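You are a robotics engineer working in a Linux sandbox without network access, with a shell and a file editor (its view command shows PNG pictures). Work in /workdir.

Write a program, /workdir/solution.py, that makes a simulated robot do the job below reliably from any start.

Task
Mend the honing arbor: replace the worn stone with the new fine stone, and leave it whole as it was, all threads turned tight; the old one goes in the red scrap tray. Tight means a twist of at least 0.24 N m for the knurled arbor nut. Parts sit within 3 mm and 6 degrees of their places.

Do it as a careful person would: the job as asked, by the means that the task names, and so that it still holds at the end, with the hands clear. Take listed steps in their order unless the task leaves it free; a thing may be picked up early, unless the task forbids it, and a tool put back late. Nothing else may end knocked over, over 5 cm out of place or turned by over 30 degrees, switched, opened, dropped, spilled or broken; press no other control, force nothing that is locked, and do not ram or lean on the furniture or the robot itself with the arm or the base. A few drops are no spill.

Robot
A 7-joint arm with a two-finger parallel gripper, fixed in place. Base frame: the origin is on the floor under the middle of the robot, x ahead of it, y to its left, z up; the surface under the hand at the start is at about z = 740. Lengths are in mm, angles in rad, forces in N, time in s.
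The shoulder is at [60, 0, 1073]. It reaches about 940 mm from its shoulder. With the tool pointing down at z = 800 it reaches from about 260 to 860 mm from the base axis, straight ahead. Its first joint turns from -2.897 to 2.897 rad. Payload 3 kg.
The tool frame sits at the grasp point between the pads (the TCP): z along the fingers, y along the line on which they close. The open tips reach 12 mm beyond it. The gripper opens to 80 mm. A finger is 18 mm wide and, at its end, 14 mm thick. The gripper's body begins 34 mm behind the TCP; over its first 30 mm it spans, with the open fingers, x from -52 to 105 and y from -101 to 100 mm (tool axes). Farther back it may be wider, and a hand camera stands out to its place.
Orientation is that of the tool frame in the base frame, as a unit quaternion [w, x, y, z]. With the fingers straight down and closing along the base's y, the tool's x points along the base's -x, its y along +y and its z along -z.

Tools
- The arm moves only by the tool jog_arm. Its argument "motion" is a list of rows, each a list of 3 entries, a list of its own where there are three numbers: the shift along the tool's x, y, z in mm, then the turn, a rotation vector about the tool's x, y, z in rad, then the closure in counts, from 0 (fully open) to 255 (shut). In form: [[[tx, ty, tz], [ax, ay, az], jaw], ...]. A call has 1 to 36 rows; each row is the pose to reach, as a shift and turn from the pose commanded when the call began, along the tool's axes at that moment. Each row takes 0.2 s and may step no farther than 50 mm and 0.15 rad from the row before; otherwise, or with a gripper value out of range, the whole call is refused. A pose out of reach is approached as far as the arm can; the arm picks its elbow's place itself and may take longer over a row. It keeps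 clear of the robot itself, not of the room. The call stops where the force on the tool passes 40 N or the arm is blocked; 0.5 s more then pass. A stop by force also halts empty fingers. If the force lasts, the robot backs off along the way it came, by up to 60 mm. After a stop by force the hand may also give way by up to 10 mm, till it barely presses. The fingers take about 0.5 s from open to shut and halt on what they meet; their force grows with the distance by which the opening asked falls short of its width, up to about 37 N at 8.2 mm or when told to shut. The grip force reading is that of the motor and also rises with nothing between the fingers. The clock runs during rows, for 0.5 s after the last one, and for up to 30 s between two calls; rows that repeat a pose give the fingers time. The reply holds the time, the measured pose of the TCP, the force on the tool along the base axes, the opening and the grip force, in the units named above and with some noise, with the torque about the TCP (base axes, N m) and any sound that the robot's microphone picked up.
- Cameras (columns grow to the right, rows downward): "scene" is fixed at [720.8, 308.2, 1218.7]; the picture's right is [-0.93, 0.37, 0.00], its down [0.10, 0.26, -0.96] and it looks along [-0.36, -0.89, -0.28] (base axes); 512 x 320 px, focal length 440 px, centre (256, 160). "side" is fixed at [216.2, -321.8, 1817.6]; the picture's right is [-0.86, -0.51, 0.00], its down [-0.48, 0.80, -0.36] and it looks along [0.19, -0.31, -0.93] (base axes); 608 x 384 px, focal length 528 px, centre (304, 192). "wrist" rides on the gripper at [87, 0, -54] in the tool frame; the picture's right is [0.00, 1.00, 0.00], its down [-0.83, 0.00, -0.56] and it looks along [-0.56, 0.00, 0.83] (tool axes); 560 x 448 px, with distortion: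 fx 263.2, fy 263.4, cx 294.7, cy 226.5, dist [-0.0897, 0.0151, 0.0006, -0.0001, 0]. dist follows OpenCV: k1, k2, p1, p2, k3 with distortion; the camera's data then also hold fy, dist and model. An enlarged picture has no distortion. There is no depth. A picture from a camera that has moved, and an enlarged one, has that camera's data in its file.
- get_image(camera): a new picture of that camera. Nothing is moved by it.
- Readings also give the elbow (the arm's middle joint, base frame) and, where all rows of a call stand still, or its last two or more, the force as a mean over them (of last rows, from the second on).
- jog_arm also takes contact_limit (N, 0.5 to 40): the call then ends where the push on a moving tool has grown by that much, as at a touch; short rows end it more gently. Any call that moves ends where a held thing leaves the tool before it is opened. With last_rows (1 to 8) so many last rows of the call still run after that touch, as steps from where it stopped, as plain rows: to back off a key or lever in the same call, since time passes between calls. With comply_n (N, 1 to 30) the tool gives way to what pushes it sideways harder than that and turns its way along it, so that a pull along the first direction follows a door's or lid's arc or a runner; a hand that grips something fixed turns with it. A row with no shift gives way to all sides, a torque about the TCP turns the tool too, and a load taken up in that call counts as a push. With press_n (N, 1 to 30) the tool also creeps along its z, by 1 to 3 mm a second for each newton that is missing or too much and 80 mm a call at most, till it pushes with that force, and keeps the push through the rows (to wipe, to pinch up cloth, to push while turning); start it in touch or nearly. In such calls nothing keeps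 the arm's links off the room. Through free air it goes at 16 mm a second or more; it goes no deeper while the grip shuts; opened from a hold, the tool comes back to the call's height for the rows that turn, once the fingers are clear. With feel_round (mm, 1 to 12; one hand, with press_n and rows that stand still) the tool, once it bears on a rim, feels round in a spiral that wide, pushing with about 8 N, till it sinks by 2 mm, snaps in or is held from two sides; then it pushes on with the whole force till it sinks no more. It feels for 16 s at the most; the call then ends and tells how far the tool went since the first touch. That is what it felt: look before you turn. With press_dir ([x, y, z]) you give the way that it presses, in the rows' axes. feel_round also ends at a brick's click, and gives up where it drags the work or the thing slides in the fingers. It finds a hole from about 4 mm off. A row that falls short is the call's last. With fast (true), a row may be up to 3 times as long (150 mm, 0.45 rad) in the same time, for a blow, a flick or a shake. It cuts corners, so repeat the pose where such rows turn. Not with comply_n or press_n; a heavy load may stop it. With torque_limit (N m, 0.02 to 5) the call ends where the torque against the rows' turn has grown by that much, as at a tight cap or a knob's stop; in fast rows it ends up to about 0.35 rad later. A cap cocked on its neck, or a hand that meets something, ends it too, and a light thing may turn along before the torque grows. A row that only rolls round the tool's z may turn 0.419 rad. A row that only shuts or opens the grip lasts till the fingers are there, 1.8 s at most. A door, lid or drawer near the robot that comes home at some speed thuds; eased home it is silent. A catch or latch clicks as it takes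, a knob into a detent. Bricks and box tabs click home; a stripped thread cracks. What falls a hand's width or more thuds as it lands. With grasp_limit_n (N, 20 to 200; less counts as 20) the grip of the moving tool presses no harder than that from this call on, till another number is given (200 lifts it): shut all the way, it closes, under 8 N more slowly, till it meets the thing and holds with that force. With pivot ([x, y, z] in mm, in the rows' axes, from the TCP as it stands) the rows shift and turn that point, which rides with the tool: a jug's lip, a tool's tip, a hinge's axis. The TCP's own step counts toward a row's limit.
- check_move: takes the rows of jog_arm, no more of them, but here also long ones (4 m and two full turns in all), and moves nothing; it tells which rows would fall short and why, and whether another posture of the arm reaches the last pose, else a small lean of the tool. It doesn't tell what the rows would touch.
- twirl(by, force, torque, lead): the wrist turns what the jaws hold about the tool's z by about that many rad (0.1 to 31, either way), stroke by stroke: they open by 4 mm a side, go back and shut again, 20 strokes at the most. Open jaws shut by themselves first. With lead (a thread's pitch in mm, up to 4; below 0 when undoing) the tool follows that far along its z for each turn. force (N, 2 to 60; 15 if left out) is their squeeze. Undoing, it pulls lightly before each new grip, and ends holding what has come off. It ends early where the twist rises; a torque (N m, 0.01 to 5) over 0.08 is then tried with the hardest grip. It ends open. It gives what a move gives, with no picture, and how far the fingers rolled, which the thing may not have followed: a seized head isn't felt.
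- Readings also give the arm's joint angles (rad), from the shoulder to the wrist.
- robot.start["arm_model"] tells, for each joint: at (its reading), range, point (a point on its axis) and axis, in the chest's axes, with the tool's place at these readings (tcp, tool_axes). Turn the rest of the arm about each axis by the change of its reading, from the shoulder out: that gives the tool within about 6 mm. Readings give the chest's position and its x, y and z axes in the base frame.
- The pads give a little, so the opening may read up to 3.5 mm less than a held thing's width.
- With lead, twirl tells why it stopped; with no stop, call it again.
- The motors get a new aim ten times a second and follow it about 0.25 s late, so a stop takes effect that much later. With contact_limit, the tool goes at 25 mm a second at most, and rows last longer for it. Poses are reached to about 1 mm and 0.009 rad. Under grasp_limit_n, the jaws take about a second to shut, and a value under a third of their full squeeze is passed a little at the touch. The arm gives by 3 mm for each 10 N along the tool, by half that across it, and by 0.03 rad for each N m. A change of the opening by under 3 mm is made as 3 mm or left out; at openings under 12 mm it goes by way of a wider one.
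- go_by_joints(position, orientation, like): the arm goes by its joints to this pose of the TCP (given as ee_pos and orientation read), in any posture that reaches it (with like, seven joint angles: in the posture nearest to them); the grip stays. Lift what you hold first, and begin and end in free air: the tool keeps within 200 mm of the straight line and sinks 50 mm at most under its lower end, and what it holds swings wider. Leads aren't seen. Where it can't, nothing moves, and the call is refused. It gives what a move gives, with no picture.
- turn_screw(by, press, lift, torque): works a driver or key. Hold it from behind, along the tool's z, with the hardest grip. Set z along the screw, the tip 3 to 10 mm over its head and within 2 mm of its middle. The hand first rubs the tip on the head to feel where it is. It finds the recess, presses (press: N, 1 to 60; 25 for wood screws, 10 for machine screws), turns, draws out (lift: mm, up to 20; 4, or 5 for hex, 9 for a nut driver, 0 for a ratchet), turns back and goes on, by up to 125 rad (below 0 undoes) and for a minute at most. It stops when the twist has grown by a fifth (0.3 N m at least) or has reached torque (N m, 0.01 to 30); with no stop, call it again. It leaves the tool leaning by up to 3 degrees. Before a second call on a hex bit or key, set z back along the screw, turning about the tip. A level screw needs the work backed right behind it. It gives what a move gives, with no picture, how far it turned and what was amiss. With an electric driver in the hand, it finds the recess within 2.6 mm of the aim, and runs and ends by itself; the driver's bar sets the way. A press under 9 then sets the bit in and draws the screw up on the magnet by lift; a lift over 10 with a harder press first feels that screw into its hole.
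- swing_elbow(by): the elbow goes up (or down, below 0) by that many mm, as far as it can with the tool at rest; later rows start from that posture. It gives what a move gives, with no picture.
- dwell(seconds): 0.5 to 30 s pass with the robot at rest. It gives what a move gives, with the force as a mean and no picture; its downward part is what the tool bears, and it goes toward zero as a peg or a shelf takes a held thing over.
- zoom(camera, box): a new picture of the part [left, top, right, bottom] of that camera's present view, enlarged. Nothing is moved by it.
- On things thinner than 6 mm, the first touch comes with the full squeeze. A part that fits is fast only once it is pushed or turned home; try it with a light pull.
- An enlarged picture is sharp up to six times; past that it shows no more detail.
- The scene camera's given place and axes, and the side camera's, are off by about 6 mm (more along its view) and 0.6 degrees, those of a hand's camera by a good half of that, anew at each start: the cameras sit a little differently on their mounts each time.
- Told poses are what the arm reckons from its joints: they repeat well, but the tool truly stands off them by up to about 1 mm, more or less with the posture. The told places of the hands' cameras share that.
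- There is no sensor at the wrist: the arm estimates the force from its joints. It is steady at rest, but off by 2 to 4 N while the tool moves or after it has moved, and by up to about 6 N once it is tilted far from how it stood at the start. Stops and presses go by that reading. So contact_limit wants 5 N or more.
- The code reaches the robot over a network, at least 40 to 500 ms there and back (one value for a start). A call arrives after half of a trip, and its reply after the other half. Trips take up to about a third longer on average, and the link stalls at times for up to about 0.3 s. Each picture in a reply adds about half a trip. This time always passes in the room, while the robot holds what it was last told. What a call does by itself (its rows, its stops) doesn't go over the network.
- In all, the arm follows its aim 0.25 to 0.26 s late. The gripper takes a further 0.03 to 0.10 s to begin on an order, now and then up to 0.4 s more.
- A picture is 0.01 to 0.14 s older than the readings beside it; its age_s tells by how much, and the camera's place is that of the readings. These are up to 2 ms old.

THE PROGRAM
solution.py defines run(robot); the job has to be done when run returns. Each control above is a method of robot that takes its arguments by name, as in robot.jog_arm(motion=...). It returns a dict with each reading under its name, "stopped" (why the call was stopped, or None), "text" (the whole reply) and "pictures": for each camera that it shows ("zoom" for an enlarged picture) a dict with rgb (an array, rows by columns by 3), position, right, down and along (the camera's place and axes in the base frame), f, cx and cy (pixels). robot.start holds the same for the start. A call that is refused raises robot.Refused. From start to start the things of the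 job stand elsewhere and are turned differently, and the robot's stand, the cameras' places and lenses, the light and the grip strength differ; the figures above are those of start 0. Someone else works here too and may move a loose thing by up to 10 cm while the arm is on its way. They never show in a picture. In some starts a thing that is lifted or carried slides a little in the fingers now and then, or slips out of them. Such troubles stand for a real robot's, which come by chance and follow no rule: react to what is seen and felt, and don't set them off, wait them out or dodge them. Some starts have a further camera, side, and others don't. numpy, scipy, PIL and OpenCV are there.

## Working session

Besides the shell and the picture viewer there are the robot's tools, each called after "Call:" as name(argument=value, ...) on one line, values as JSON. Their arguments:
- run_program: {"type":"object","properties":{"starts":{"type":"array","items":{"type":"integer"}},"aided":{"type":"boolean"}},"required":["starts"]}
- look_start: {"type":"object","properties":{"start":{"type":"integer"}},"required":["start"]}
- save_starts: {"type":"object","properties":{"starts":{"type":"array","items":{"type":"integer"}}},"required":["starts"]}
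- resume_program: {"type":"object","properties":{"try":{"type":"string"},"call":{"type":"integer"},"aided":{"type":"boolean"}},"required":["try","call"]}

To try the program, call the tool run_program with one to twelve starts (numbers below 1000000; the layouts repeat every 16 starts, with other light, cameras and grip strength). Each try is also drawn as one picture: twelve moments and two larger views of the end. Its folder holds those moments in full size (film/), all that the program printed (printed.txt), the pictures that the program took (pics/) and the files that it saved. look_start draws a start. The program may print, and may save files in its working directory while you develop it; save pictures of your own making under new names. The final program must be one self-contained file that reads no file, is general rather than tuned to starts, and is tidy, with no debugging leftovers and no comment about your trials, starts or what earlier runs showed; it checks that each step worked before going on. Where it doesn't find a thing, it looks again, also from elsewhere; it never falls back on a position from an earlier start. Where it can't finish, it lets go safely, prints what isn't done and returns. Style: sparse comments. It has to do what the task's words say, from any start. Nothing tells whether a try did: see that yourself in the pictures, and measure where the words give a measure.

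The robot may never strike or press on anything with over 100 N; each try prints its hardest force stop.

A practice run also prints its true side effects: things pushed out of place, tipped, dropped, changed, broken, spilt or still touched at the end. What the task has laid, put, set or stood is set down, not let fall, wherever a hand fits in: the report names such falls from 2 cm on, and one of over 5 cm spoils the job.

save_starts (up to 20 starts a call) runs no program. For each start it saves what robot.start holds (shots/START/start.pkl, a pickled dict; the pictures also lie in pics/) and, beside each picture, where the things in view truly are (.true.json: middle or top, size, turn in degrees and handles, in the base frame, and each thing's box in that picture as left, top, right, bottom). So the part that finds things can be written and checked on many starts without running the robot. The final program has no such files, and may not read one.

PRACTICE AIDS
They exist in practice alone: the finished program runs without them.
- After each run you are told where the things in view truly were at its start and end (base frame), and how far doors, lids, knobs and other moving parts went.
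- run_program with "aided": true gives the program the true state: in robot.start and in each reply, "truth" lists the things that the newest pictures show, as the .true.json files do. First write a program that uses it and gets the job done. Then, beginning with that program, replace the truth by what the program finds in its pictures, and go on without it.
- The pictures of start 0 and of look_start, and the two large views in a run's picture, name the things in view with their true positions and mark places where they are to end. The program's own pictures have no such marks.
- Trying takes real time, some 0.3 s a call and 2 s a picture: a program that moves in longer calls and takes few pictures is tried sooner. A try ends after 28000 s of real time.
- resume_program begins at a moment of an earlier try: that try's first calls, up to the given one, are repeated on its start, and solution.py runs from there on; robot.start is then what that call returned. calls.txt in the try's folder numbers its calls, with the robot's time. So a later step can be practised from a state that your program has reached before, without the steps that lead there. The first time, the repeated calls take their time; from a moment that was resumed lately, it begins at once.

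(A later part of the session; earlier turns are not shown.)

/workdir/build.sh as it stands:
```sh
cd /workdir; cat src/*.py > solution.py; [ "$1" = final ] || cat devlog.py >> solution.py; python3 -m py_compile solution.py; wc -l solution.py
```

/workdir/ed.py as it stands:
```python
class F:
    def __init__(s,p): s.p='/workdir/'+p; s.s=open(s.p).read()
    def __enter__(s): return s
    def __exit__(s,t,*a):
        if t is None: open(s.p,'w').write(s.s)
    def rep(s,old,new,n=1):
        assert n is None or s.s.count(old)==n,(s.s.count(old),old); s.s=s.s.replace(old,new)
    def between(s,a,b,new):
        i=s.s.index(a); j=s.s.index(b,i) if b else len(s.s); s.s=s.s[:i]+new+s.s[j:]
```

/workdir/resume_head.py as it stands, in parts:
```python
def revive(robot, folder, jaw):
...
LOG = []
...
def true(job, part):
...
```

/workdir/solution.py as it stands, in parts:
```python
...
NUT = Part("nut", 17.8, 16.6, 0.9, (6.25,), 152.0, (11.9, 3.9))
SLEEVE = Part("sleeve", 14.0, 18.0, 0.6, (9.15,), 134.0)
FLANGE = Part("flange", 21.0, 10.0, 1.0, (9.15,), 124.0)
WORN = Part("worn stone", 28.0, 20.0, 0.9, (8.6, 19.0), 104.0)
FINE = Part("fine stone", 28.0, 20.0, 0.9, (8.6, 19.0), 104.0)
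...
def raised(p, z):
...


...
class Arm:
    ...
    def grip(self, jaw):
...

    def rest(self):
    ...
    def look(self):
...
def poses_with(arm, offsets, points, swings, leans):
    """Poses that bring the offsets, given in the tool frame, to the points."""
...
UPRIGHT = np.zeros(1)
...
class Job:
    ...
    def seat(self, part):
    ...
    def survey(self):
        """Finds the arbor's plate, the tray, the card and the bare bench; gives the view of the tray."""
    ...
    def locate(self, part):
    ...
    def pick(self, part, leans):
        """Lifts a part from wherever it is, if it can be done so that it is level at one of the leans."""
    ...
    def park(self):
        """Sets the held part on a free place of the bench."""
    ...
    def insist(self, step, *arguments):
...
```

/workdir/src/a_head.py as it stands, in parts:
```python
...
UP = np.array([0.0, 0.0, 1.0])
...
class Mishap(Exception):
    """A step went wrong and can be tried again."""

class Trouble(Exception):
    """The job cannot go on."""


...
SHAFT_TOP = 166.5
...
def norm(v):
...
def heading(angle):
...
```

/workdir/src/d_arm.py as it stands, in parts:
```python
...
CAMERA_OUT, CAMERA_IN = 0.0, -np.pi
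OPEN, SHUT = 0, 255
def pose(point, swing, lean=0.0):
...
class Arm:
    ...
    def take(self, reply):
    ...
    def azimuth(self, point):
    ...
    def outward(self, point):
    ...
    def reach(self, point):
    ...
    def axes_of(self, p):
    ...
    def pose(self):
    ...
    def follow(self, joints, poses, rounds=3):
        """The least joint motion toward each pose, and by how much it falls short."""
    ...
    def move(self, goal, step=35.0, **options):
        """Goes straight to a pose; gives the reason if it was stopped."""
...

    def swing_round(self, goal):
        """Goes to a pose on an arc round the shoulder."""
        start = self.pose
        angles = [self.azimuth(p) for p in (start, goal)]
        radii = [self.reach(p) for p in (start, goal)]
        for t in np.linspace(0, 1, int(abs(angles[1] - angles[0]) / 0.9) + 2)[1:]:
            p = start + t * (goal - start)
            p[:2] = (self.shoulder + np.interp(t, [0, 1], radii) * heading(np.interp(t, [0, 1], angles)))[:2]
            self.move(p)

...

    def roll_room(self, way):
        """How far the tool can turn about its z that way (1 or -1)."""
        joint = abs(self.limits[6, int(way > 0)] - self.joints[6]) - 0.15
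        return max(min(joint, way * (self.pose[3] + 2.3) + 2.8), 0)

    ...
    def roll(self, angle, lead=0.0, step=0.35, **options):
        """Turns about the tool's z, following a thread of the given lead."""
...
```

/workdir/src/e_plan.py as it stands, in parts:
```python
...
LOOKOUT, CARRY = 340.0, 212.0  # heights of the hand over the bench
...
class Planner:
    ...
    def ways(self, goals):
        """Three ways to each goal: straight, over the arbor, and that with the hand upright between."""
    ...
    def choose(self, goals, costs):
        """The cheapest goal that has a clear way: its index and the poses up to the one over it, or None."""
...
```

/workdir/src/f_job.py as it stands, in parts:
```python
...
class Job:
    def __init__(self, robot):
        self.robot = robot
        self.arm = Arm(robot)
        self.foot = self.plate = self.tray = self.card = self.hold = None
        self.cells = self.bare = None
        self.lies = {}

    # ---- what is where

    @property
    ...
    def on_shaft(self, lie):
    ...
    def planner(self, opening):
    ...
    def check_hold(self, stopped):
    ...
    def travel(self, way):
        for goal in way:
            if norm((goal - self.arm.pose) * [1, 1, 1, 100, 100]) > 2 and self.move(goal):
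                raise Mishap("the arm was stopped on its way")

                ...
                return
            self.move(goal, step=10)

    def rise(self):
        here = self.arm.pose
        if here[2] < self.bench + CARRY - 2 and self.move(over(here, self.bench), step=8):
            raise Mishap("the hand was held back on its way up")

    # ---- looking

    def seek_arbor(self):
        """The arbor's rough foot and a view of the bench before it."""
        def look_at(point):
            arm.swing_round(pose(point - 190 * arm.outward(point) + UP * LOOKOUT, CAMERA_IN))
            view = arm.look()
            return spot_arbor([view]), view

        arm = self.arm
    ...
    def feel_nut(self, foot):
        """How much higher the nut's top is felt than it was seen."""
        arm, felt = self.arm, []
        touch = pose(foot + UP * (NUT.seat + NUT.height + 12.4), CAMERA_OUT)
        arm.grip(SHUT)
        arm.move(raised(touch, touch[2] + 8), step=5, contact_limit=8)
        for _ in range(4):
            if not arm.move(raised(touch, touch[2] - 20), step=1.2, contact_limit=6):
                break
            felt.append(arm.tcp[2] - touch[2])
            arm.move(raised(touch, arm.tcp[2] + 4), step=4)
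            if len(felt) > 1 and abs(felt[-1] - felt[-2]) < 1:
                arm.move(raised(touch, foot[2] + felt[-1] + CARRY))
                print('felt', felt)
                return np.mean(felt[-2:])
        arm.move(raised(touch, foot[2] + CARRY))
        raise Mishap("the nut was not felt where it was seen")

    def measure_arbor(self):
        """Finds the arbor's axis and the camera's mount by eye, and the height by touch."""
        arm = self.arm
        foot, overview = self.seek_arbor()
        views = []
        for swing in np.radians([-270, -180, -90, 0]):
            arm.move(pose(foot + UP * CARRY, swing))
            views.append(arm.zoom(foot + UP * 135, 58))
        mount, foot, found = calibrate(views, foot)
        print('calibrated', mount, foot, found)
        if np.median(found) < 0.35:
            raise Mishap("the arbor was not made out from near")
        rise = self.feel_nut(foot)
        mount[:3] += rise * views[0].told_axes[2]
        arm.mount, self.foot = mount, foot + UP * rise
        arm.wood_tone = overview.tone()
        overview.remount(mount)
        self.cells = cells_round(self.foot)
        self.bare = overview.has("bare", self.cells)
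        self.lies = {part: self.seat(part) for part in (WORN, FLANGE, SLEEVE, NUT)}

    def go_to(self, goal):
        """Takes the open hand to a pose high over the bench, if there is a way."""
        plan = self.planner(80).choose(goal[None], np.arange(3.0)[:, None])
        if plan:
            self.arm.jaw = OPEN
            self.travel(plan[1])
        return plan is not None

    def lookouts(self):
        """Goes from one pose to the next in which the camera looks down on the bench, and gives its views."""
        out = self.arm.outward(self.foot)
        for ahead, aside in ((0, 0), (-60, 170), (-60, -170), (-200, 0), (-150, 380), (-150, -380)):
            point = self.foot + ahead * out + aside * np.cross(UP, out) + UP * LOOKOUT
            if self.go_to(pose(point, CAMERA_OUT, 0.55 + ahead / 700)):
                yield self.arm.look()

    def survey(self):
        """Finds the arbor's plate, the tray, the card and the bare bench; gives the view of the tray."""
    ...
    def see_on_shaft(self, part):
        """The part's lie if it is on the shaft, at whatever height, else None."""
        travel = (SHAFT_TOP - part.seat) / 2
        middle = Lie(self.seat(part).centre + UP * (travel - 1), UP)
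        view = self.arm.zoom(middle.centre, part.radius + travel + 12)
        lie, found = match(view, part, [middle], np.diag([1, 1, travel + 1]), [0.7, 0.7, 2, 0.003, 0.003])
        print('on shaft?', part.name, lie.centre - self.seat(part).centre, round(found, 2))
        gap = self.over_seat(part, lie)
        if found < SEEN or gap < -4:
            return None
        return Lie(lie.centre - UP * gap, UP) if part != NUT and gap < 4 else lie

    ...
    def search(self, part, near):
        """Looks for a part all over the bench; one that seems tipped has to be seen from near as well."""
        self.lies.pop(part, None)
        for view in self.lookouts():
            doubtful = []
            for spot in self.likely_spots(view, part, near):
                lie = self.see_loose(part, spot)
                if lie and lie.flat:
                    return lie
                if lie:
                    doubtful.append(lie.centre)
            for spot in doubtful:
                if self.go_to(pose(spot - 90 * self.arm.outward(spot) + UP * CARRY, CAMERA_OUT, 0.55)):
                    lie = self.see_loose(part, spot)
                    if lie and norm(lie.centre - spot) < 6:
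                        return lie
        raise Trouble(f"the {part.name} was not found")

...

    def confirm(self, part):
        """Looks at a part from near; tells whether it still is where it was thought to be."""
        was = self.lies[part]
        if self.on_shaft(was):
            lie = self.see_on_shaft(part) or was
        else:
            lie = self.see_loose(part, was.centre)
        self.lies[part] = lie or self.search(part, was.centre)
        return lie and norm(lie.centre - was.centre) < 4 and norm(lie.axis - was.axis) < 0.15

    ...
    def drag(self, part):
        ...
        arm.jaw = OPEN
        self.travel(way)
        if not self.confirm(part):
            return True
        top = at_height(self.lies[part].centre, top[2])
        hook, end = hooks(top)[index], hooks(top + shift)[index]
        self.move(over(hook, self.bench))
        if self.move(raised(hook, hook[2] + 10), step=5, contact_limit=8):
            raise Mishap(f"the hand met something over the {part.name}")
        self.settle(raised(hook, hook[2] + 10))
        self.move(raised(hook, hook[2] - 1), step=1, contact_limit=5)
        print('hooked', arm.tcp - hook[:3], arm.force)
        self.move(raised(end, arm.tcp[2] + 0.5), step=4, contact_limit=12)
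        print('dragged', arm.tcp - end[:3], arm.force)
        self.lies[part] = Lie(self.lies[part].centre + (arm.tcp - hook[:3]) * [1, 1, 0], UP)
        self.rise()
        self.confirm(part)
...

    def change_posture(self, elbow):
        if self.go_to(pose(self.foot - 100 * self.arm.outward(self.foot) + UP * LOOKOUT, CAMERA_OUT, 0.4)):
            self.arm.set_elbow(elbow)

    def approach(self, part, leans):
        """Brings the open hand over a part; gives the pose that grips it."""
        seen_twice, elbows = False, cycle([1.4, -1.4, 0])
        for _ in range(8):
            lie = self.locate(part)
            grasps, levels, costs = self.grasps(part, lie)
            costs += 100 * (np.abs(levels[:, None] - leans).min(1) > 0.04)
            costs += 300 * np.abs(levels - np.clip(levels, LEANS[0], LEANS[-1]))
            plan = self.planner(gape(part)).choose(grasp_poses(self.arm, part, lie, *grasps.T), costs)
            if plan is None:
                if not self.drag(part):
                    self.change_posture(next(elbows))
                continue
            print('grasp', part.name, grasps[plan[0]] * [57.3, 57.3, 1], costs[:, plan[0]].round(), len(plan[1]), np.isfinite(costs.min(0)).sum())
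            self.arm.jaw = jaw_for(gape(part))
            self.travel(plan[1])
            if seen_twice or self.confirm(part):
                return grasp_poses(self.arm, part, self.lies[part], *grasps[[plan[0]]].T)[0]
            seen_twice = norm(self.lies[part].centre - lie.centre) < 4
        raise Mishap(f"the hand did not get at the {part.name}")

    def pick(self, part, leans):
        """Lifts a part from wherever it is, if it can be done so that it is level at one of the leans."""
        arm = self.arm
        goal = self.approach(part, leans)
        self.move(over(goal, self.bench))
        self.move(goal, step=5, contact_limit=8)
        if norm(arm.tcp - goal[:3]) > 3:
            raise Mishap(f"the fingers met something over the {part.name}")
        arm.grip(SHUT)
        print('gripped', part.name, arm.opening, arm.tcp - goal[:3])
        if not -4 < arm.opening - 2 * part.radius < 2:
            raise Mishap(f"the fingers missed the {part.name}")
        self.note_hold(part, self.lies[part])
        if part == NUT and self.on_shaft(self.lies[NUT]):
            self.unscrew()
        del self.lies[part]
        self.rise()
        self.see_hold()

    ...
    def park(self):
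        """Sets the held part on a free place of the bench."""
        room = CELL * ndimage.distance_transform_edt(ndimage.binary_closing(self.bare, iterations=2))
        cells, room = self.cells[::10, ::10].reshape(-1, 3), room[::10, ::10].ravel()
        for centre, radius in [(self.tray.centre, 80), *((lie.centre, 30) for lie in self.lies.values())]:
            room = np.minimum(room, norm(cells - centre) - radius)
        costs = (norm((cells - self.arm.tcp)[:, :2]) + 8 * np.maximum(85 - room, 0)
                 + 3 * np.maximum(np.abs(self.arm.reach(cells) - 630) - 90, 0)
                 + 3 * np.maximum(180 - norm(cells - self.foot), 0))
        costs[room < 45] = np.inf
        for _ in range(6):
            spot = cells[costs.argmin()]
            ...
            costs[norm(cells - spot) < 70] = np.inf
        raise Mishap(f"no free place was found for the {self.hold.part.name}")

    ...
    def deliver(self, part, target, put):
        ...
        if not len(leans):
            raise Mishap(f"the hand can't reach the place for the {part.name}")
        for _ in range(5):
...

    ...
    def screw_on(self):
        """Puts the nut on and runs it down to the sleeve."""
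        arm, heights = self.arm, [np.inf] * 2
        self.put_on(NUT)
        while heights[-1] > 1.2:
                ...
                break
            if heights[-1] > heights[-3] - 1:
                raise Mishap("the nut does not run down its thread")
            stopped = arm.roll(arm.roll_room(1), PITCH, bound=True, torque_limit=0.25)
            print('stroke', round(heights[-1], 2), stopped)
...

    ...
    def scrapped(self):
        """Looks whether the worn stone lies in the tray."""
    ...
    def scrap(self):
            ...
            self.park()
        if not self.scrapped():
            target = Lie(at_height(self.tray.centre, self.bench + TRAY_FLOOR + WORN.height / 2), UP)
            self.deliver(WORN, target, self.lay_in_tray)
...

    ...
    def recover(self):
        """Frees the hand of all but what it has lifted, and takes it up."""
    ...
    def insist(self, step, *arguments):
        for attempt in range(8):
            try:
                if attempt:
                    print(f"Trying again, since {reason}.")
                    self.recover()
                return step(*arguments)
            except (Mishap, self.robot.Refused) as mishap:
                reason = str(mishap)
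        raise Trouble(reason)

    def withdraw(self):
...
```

View /workdir/v/a.png

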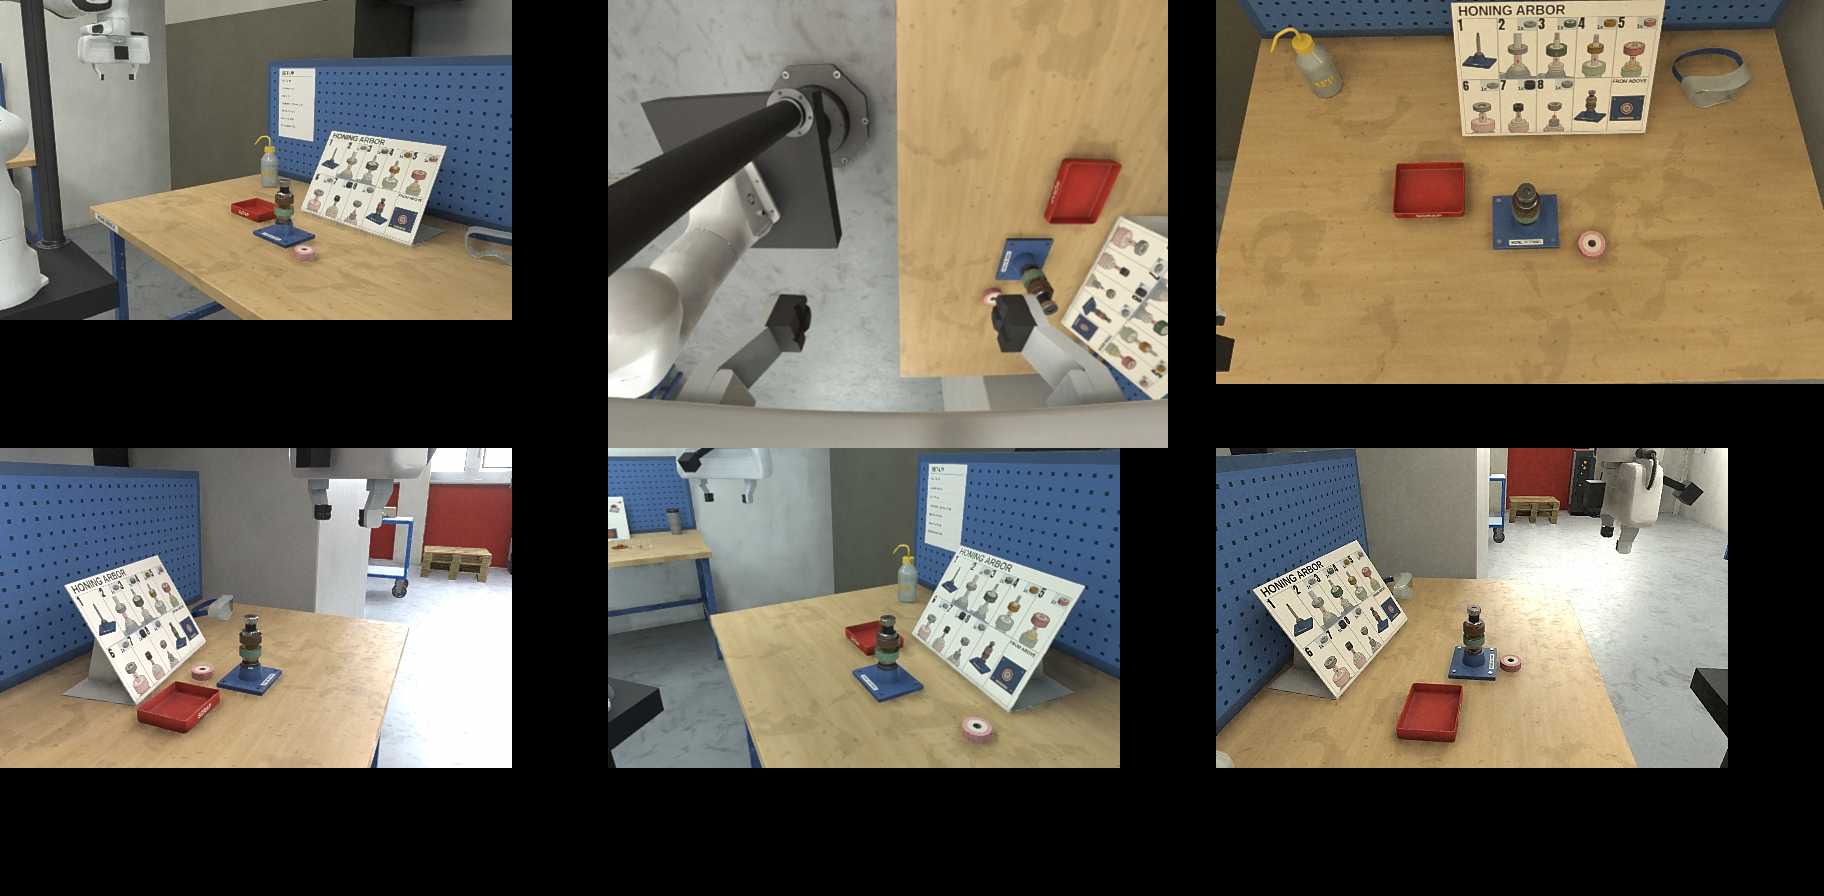

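```bash
cd /workdir && cat > /tmp/e.py <<'E'
import sys; sys.path.insert(0,'/workdir')
from ed import F
with F('src/d_arm.py') as f:
    f.between("    def swing_round(self, goal):","    def roll_room(self, way):",'''    def go_by_joints(self, goal, elbow=0.0):
        """Goes to a pose in free air, with the elbow turned aside by about that angle."""
        rough = [self.azimuth(goal) - 0.75 * elbow, 0.3, elbow, 1.8, -0.3 * elbow, 1 - goal[4], CAMERA_IN - goal[3]]
        like, _ = self.follow(np.array([rough]), goal[None], rounds=20)
        orientation = np.roll(Rotation.from_matrix(self.axes_of(goal)).as_quat(), 1)
        self.take(self.robot.go_by_joints(position=goal[:3].tolist(), orientation=orientation.tolist(),
                                          like=like[0].tolist()))
        self.aim = (self.tcp, self.axes)

    def swing_round(self, goal):
        """Goes to a pose in free air, on an arc round the shoulder."""
        start = self.pose
        angles = [self.azimuth(p) for p in (start, goal)]
        radii = [self.reach(p) for p in (start, goal)]
        for t in np.linspace(0, 1, int(abs(angles[1] - angles[0]) / 0.9) + 2)[1:]:
            p = start + t * (goal - start)
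            p[:2] = (self.shoulder + np.interp(t, [0, 1], radii) * heading(np.interp(t, [0, 1], angles)))[:2]
            self.go_by_joints(p)

''')
with F('src/f_job.py') as f:
    f.between("    def change_posture(self, elbow):","    def approach","")
    f.rep("""    # ---- looking
""","""    def go_to(self, goal):
        \"\"\"Takes the hand, open if it is empty, to a pose high over the bench; tells whether there was a way.\"\"\"
        plan = self.planner(80).choose(goal[None], np.arange(3.0)[:, None])
        if plan:
            self.arm.jaw = SHUT if self.hold else OPEN
            self.travel(plan[1])
        return plan is not None

    def change_posture(self):
        \"\"\"Puts the elbow in another place, from which the arm gets past the arbor in other ways.\"\"\"
        free = pose(self.foot - 100 * self.arm.outward(self.foot) + UP * LOOKOUT, CAMERA_OUT, 0.4)
        if self.arm.tcp[2] > free[2] - 50 or self.go_to(free):
            self.arm.go_by_joints(free, next(self.elbows))
            self.check_hold(None)

    # ---- looking
""")
    i=f.s.rindex("    def go_to(self, goal):"); j=f.s.index("    def lookouts(self):"); f.s=f.s[:i]+f.s[j:]
    f.rep("""        seen_twice, elbows = False, cycle([1.4, -1.4, 0])
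""","""        seen_twice = False
""")
    f.rep("self.change_posture(next(elbows))","self.change_posture()")
    f.rep("""        self.lies = {}

""","""        self.lies = {}
        self.elbows = cycle([0, 1.4, -1.4])

""")
    f.rep("""            arm.move(pose(foot + UP * CARRY, swing))
""","""            self.travel([pose(foot + UP * CARRY, swing)])
""")
    f.rep("""abs(felt[-1] - felt[-2]) < 1:""","""abs(felt[-1] - felt[-2]) < 1 and abs(felt[-1]) < 20:""")
    f.rep("""        for attempt in range(8):
            try:
                if attempt:
                    print(f"Trying again, since {reason}.")
                    self.recover()
                return step(*arguments)
            except (Mishap, self.robot.Refused) as mishap:
                reason = str(mishap)
        raise Trouble(reason)
""","""        mishaps = []
        while len(mishaps) < 8:
            try:
                if mishaps:
                    print(f"Trying again, since {mishaps[-1]}.")
                    self.recover()
                    if isinstance(mishaps[-1], Blocked) and len(mishaps) > 1 and self.foot is not None:
                        self.change_posture()
                return step(*arguments)
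            except (Mishap, self.robot.Refused) as mishap:
                mishaps.append(mishap)
        raise Trouble(mishaps[-1])
""")
    for t in ('"the arm was stopped on its way"','"the hand was held back on its way up"','f"the hand met something over','f"the fingers met something over','f"the hand can\'t reach the place','f"no free place was'):
        f.rep("Mishap("+t,"Blocked("+t)
    f.rep("[np.inf] * 2\n","[np.inf] * 4\n"); f.rep("heights[-3] - 1","heights[-5] - 1"); f.rep("torque_limit=0.25","torque_limit=0.3")
with F('src/a_head.py') as f:
    f.rep('''class Trouble(Exception):''','''class Blocked(Mishap):
    """The arm did not get where it was to go."""


class Trouble(Exception):''')
E
python3 /tmp/e.py && sh build.sh && cat slips.py && python3 slips.py 25
```

```text
1620 solution.py
from dev import *
names={27:'clamping sleeve',35:'knurled arbor nut',41:'wheel flange',55:'stone'}
for f in sorted(glob.glob('runs/0*/log.pkl')):
    if int(f[5:8])<int(sys.argv[1]): continue
    L=ld(f); g=None
    for i,(n,kw,o) in enumerate(L):
        if 'grip_width' not in o: continue
        if o['grip_force']>15 and o['grip_width']>20:
            if g is None: g=(i,o['time'],o['ee_pos'],o['grip_width'])
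            last=(i,o)
        else:
            if g and o['grip_width']<g[3]-6:
                print(f.split('/')[1],'grip',g,'last',last[0],last[1]['time'],last[1]['ee_pos'],'lost',i,o['time'],o['ee_pos'],(o.get('stopped') or '')[:18],len(kw.get('motion',[])))
            g=None
025_start10 grip (209, 336.0, [221.1, -850.7, 756.4], 55.3) last 209 336.0 [221.1, -850.7, 756.4] lost 210 338.3 [220.4, -851.3, 806.6] stopped in row 7:  7
025_start12 grip (243, 393.4, [578.0, -372.5, 756.0], 55.1) last 245 396.5 [577.7, -373.1, 806.6] lost 247 398.7 [616.5, -287.5, 851.4] stopped in row 4:  10
025_start12 grip (325, 532.7, [599.6, 50.6, 752.9], 35.0) last 327 535.9 [599.4, 50.1, 802.8] lost 329 538.5 [687.1, -80.5, 931.5] stopped in row 7:  7
025_start2 grip (184, 305.6, [446.4, 390.3, 755.1], 55.1) last 188 312.1 [446.0, 390.4, 952.3] lost 189 314.1 [430.8, 529.4, 952.8] stopped in row 6:  15
027_start14 grip (118, 180.4, [637.3, 423.7, 888.8], 27.2) last 118 180.4 [637.3, 423.7, 888.8] lost 119 182.0 [637.0, 424.1, 931.3] stopped in row 6:  9
029_start17 grip (138, 205.7, [636.1, 423.2, 874.3], 41.2) last 138 205.7 [636.1, 423.2, 874.3] lost 139 206.8 [635.9, 423.1, 902.0] stopped in row 4:  10
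029_start19 grip (137, 232.2, [636.4, 423.9, 877.2], 41.2) last 137 232.2 [636.4, 423.9, 877.2] lost 138 234.4 [635.7, 424.4, 936.4] stopped in row 8:  10
029_start19 grip (242, 416.0, [411.5, 524.1, 753.3], 41.2) last 244 419.4 [411.0, 524.6, 803.4] lost 246 421.6 [501.5, 483.5, 863.2] stopped in row 4:  9
029_start27 grip (138, 233.8, [353.0, -637.8, 877.9], 40.8) last 138 233.8 [353.0, -637.8, 877.9] lost 139 235.8 [353.1, -637.8, 907.3] stopped in row 6:  10
029_start27 grip (195, 331.4, [503.4, -385.9, 754.0], 55.8) last 197 334.7 [503.0, -386.1, 804.0] lost 199 338.1 [503.6, -385.2, 951.9] stopped in row 5:  5
029_start27 grip (267, 455.1, [542.8, -377.8, 768.3], 55.4) last 269 458.6 [542.9, -377.7, 818.0] lost 271 462.4 [547.9, -368.7, 816.5] stopped in row 11: 20
```

```bash
cd /workdir && grep -n "grasp \(sleeve\|flange\|worn\|fine\|nut\)" runs/029_start20/notes.txt | cut -c1-60; cat > x.py <<'E'
def trial(robot):
    job = revive(robot, '029_start20', OPEN); arm = job.arm
    job.lies = {p: job.seat(p) for p in (WORN, FLANGE, SLEEVE)}
    job.survey(); job.locate(FINE); job.locate(NUT)
    import builtins
    def drop(part, off, lean):
        if job.hold is None: job.pick(part, UPRIGHT)
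        if abs(job.hold.lean) > .85:
            job.park(); job.pick(part, UPRIGHT)
        p = poses_with(arm, job.hold.centre, job.foot + UP * (CARRY - 5) + off, np.zeros(1), job.hold.lean + lean)[0]
        job.go_to(raised(p, p[2] + 20)); job.move(p)
        arm.jaw = OPEN; arm.grip(OPEN); job.hold = None; arm.rest(); arm.look()
        t = true(job, part)
        try: lie = job.locate(part); got = ((lie.centre - job.foot).round(1), np.degrees(lie.tilt).round())
        except Trouble: got = None
        builtins.print(len(LOG), part.name, off, lean, [((np.array(c) - job.foot).round(), k) for c, k in t], '->', got)
        if got is None: raise SystemError
    for part in (SLEEVE, FLANGE, WORN):
        for off, lean in (([1.5, 0, 0], 0), ([0, 3, 0], 0.05), ([-4.5, 0, 0], 0), ([1, 1, 0], 0.2), ([-5, -5, 0], 0)):
            job.insist(drop, part, np.array(off), lean)
        job.insist(job.take_off, part)
E
cat src/*.py resume_head.py x.py > solution.py
```

```text
4:[29|46] grasp nut [0. 0. 0.] [-19. -18. -17.] 1 22
23:[112|172] grasp sleeve [15.  0.  0.] [-12. -11. -10.] 1 2
31:[132|200] grasp flange [15.  0.  0.] [-2. -1. -0.] 1 216
40:[156|234] grasp worn stone [30. 45.  0.] [101. 102. 103.]
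49:[176|267] grasp worn stone [-45. -16.   0.] [-20. -19. -1
60:[203|310] grasp fine stone [-270.02   36.      0.  ] [ in
70:[229|362] grasp flange [-225.02    0.      0.  ] [-23. -2
80:[253|399] grasp sleeve [-225.02    0.      0.  ] [-24. -2
90:[275|431] grasp nut [-180.01    0.      0.  ] [-24. -23. 
113:[354|554] grasp nut [15.  0.  0.] [-20. -19. -18.] 1 22
```

Call:
resume_program(try="029_start20", call=111, aided=true)

```text
start 20: the program ran to its end; ended at 532 s after 122 calls; force stops 0; side effects: none; picture: runs/030_start20/film.png
truly, at the start (base frame, mm): wheel flange middle [636.0, 495.0, 805.0], turned -45.0 degrees; coarse stone middle [636.0, 495.0, 820.0], turned -45.0 degrees; brass spacer ring middle [636.0, 495.0, 837.0], turned -45.0 degrees; fine stone middle [716.0, 373.0, 750.0], turned 100.0 degrees; wheel flange middle [636.0, 495.0, 869.0], turned -45.0 degrees; clamping sleeve middle [636.0, 495.0, 883.0], turned -45.0 degrees; knurled arbor nut middle [636.0, 495.0, 900.0], turned -45.0 degrees; worn stone middle [636.0, 495.0, 854.0], turned -45.0 degrees; red scrap tray inside top [544.0, 693.0, 744.0], turned -45.0 degrees
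truly, at the end (base frame, mm): wheel flange middle [636.0, 495.0, 805.0], turned -45.0 degrees; coarse stone middle [636.0, 495.0, 820.0], turned -45.0 degrees; brass spacer ring middle [636.0, 495.0, 837.0], turned -45.0 degrees; fine stone middle [716.0, 373.0, 750.0], turned 100.0 degrees; wheel flange middle [636.0, 495.0, 869.0], turned -45.0 degrees; clamping sleeve middle [692.0, 727.0, 755.0], turned -2.0 degrees; knurled arbor nut middle [486.0, 394.0, 748.0], turned 146.0 degrees; worn stone middle [636.0, 495.0, 854.0], turned -45.0 degrees; red scrap tray inside top [544.0, 693.0, 744.0], turned -45.0 degrees; scrap tray middle [544.0, 693.0, 755.0], turned -45.0 degrees
31 sleeve [1.5 0.  0. ] 0 [(array([  1.,  -0., 142.]), 0)] -> (array([  0. ,  -0.1, 143. ]), np.float64(0.0))
52 sleeve [0 3 0] 0.05 [(array([ 56., 232.,  14.]), 38)] -> (array([ 53.8, 230.9,   9. ]), np.float64(0.0))
```

```bash
cd /workdir && sed -n '12,60p' runs/030_start20/notes.txt | cut -c1-160 | grep -v "^ "; ls runs/030_start20/film
```

```text
[38|0] hold sleeve [ 0.29 -0.15  4.6 ] moved [-0.24 -0.15  0.75] -0.1 0.79
[46|0] on shaft? sleeve [ 0.53  0.14 27.14] 0.16
[51|0] loose? sleeve [690.07 725.88 749.64]  0.48 True
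[59|0] Trying again, since the hand did not get at the sleeve.
[68|0] Trying again, since the hand did not get at the sleeve.
[77|0] Trying again, since the hand did not get at the sleeve.
[86|0] Trying again, since the hand did not get at the sleeve.
[95|0] Trying again, since the hand did not get at the sleeve.
[104|0] Trying again, since the hand did not get at the sleeve.
[113|0] Trying again, since the hand did not get at the sleeve.
[122|0] CRASH Traceback (most recent call last):
<run_path>.Trouble: the hand did not get at the sleeve

00_0s.png
01_24s.png
02_54s.png
03_78s.png
04_101s.png
05_126s.png
06_165s.png
07_208s.png
08_260s.png
09_332s.png
10_442s.png
11_532s.png
```

View /workdir/runs/030_start20/film.png

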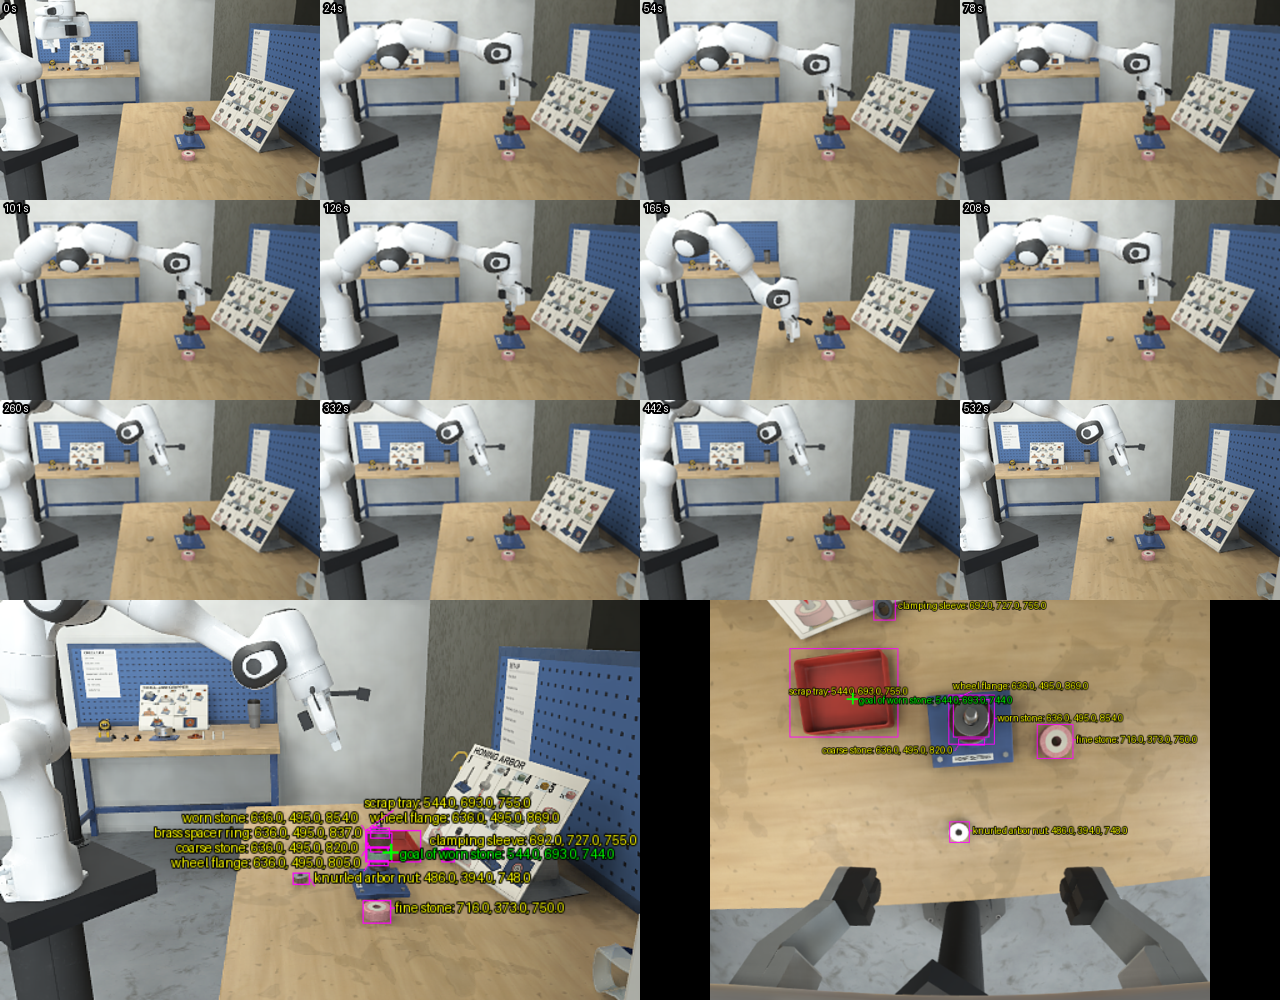

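```bash
cd /workdir && python3 - <<'E'
s=open('x.py').read()
i=s.index("    for part in (SLEEVE")
s=s[:i]+'''    for part, cases in ((SLEEVE, [([0, -2, 0], 0), ([-1, 0, 0], 0.06)]), (FLANGE, [([-1.5, 0, 0], 0), ([0, -2.5, 0], 0), ([-1, 0, 0], 0.1)]), (WORN, [([-1.5, 0, 0], 0), ([0, -2.5, 0], 0), ([-1, -1, 0], 0.1), ([-3, -3, 0], 0)])):
        for off, lean in cases:
            job.insist(drop, part, np.array(off), lean)
        job.insist(job.take_off, part)
'''
open('x.py','w').write(s)
E
cat src/*.py resume_head.py x.py > solution.py
```

```text
(no output)
```

Call:
resume_program(try="029_start20", call=111, aided=true)

```text
start 20: the program ran to its end; ended at 441 s after 210 calls; force stops 0; side effects: hone worn was dropped, not set down; picture: runs/031_start20/film.png
truly, at the start (base frame, mm): wheel flange middle [636.0, 495.0, 805.0], turned -45.0 degrees; coarse stone middle [636.0, 495.0, 820.0], turned -45.0 degrees; brass spacer ring middle [636.0, 495.0, 837.0], turned -45.0 degrees; fine stone middle [716.0, 373.0, 750.0], turned 100.0 degrees; wheel flange middle [636.0, 495.0, 869.0], turned -45.0 degrees; clamping sleeve middle [636.0, 495.0, 883.0], turned -45.0 degrees; knurled arbor nut middle [636.0, 495.0, 900.0], turned -45.0 degrees; worn stone middle [636.0, 495.0, 854.0], turned -45.0 degrees; red scrap tray inside top [544.0, 693.0, 744.0], turned -45.0 degrees
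truly, at the end (base frame, mm): wheel flange middle [636.0, 495.0, 805.0], turned -45.0 degrees; coarse stone middle [636.0, 495.0, 820.0], turned -45.0 degrees; brass spacer ring middle [636.0, 495.0, 837.0], turned -45.0 degrees; fine stone middle [716.0, 373.0, 750.0], turned 100.0 degrees; wheel flange middle [386.0, 420.0, 745.0], turned -42.0 degrees; clamping sleeve middle [536.0, 295.0, 749.0], turned -45.0 degrees; knurled arbor nut middle [486.0, 394.0, 748.0], turned 146.0 degrees; worn stone middle [563.0, 397.0, 750.0], turned 166.0 degrees; red scrap tray inside top [544.0, 693.0, 744.0], turned -45.0 degrees; scrap tray middle [544.0, 693.0, 755.0], turned -45.0 degrees; leaflet middle [795.0, 788.0, 873.0], turned -32.0 degrees
31 sleeve [ 0 -2  0] 0 [(array([  1.,  -0., 142.]), 0)] -> (array([ -0.1,  -0.2, 143. ]), np.float64(0.0))
47 sleeve [-1  0  0] 0.06 [(array([ -0.,  -0., 142.]), 0)] -> (array([ -0.4,  -0.1, 143. ]), np.float64(0.0))
84 flange [-1.5  0.   0. ] 0 [(array([ -0.,  -0., 128.]), 0)] -> (array([  0.2,   0.1, 129. ]), np.float64(0.0))
101 flange [ 0.  -2.5  0. ] 0 [(array([ -0.,  -0., 128.]), 0)] -> (array([  0.3,   0.1, 129. ]), np.float64(0.0))
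118 flange [-1  0  0] 0.1 [(array([ -0.,  -0., 128.]), 0)] -> (array([  0.4,   0.2, 129. ]), np.float64(0.0))
155 worn stone [-1.5  0.   0. ] 0 [(array([  1.,  -0., 113.]), 0)] -> (array([  0.1,   0.7, 114. ]), np.float64(0.0))
172 worn stone [ 0.  -2.5  0. ] 0 [(array([ -0.,  -0., 113.]), 0)] -> (array([  0.1,   0.6, 114. ]), np.float64(0.0))
189 worn stone [-1 -1  0] 0.1 [(array([  1.,  -0., 113.]), 0)] -> (array([  0.3,   1.2, 114. ]), np.float64(0.0))
211 worn stone [-3 -3  0] 0 [(array([-73., -98.,   9.]), 0)] -> (array([-74.4, -96. ,  10. ]), np.float64(0.0))
```

```bash
cd /workdir && cat > /tmp/e.py <<'E'
import sys; sys.path.insert(0,'/workdir')
from ed import F
with F('src/f_job.py') as f:
    f.rep("""        travel = (SHAFT_TOP - part.seat) / 2
""","""        if any(self.on_shaft(lie) and other.seat >= part.seat for other, lie in self.lies.items() if other != part):
            return None
        travel = (SHAFT_TOP - part.seat) / 2
""")
    f.rep("if it is on the shaft, at whatever height","if it is uppermost on the shaft, at whatever height")
    f.between("""        raise Trouble(f"the {part.name} was not found")""","    def confirm",'''        for swing in np.radians([0, -120, -240]):
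            lie = self.go_to(pose(self.foot + UP * CARRY, swing)) and self.see_on_shaft(part)
            if lie:
                return lie
        raise Trouble(f"the {part.name} was not found")

    def locate(self, part):
        if part not in self.lies:
            at_arbor = norm((self.arm.tcp - self.foot)[:2]) < 25
            self.lies[part] = (at_arbor and self.see_on_shaft(part)) or self.search(part, self.arm.tcp)
        return self.lies[part]

''')
    f.rep("self.card = self.hold = None","self.card = self.hold = self.slipped = None")
    f.rep("""            self.hold = None
            self.lies.pop(part, None)
""","""            self.hold, self.slipped = None, part
            self.lies.pop(part, None)
""")
    f.rep("""        if not self.scrapped():
            target =""","""        if not self.scrapped() or self.slipped == WORN:
            self.slipped = None
            target =""")
E
python3 /tmp/e.py && sh build.sh
```

```text
1626 solution.py
```

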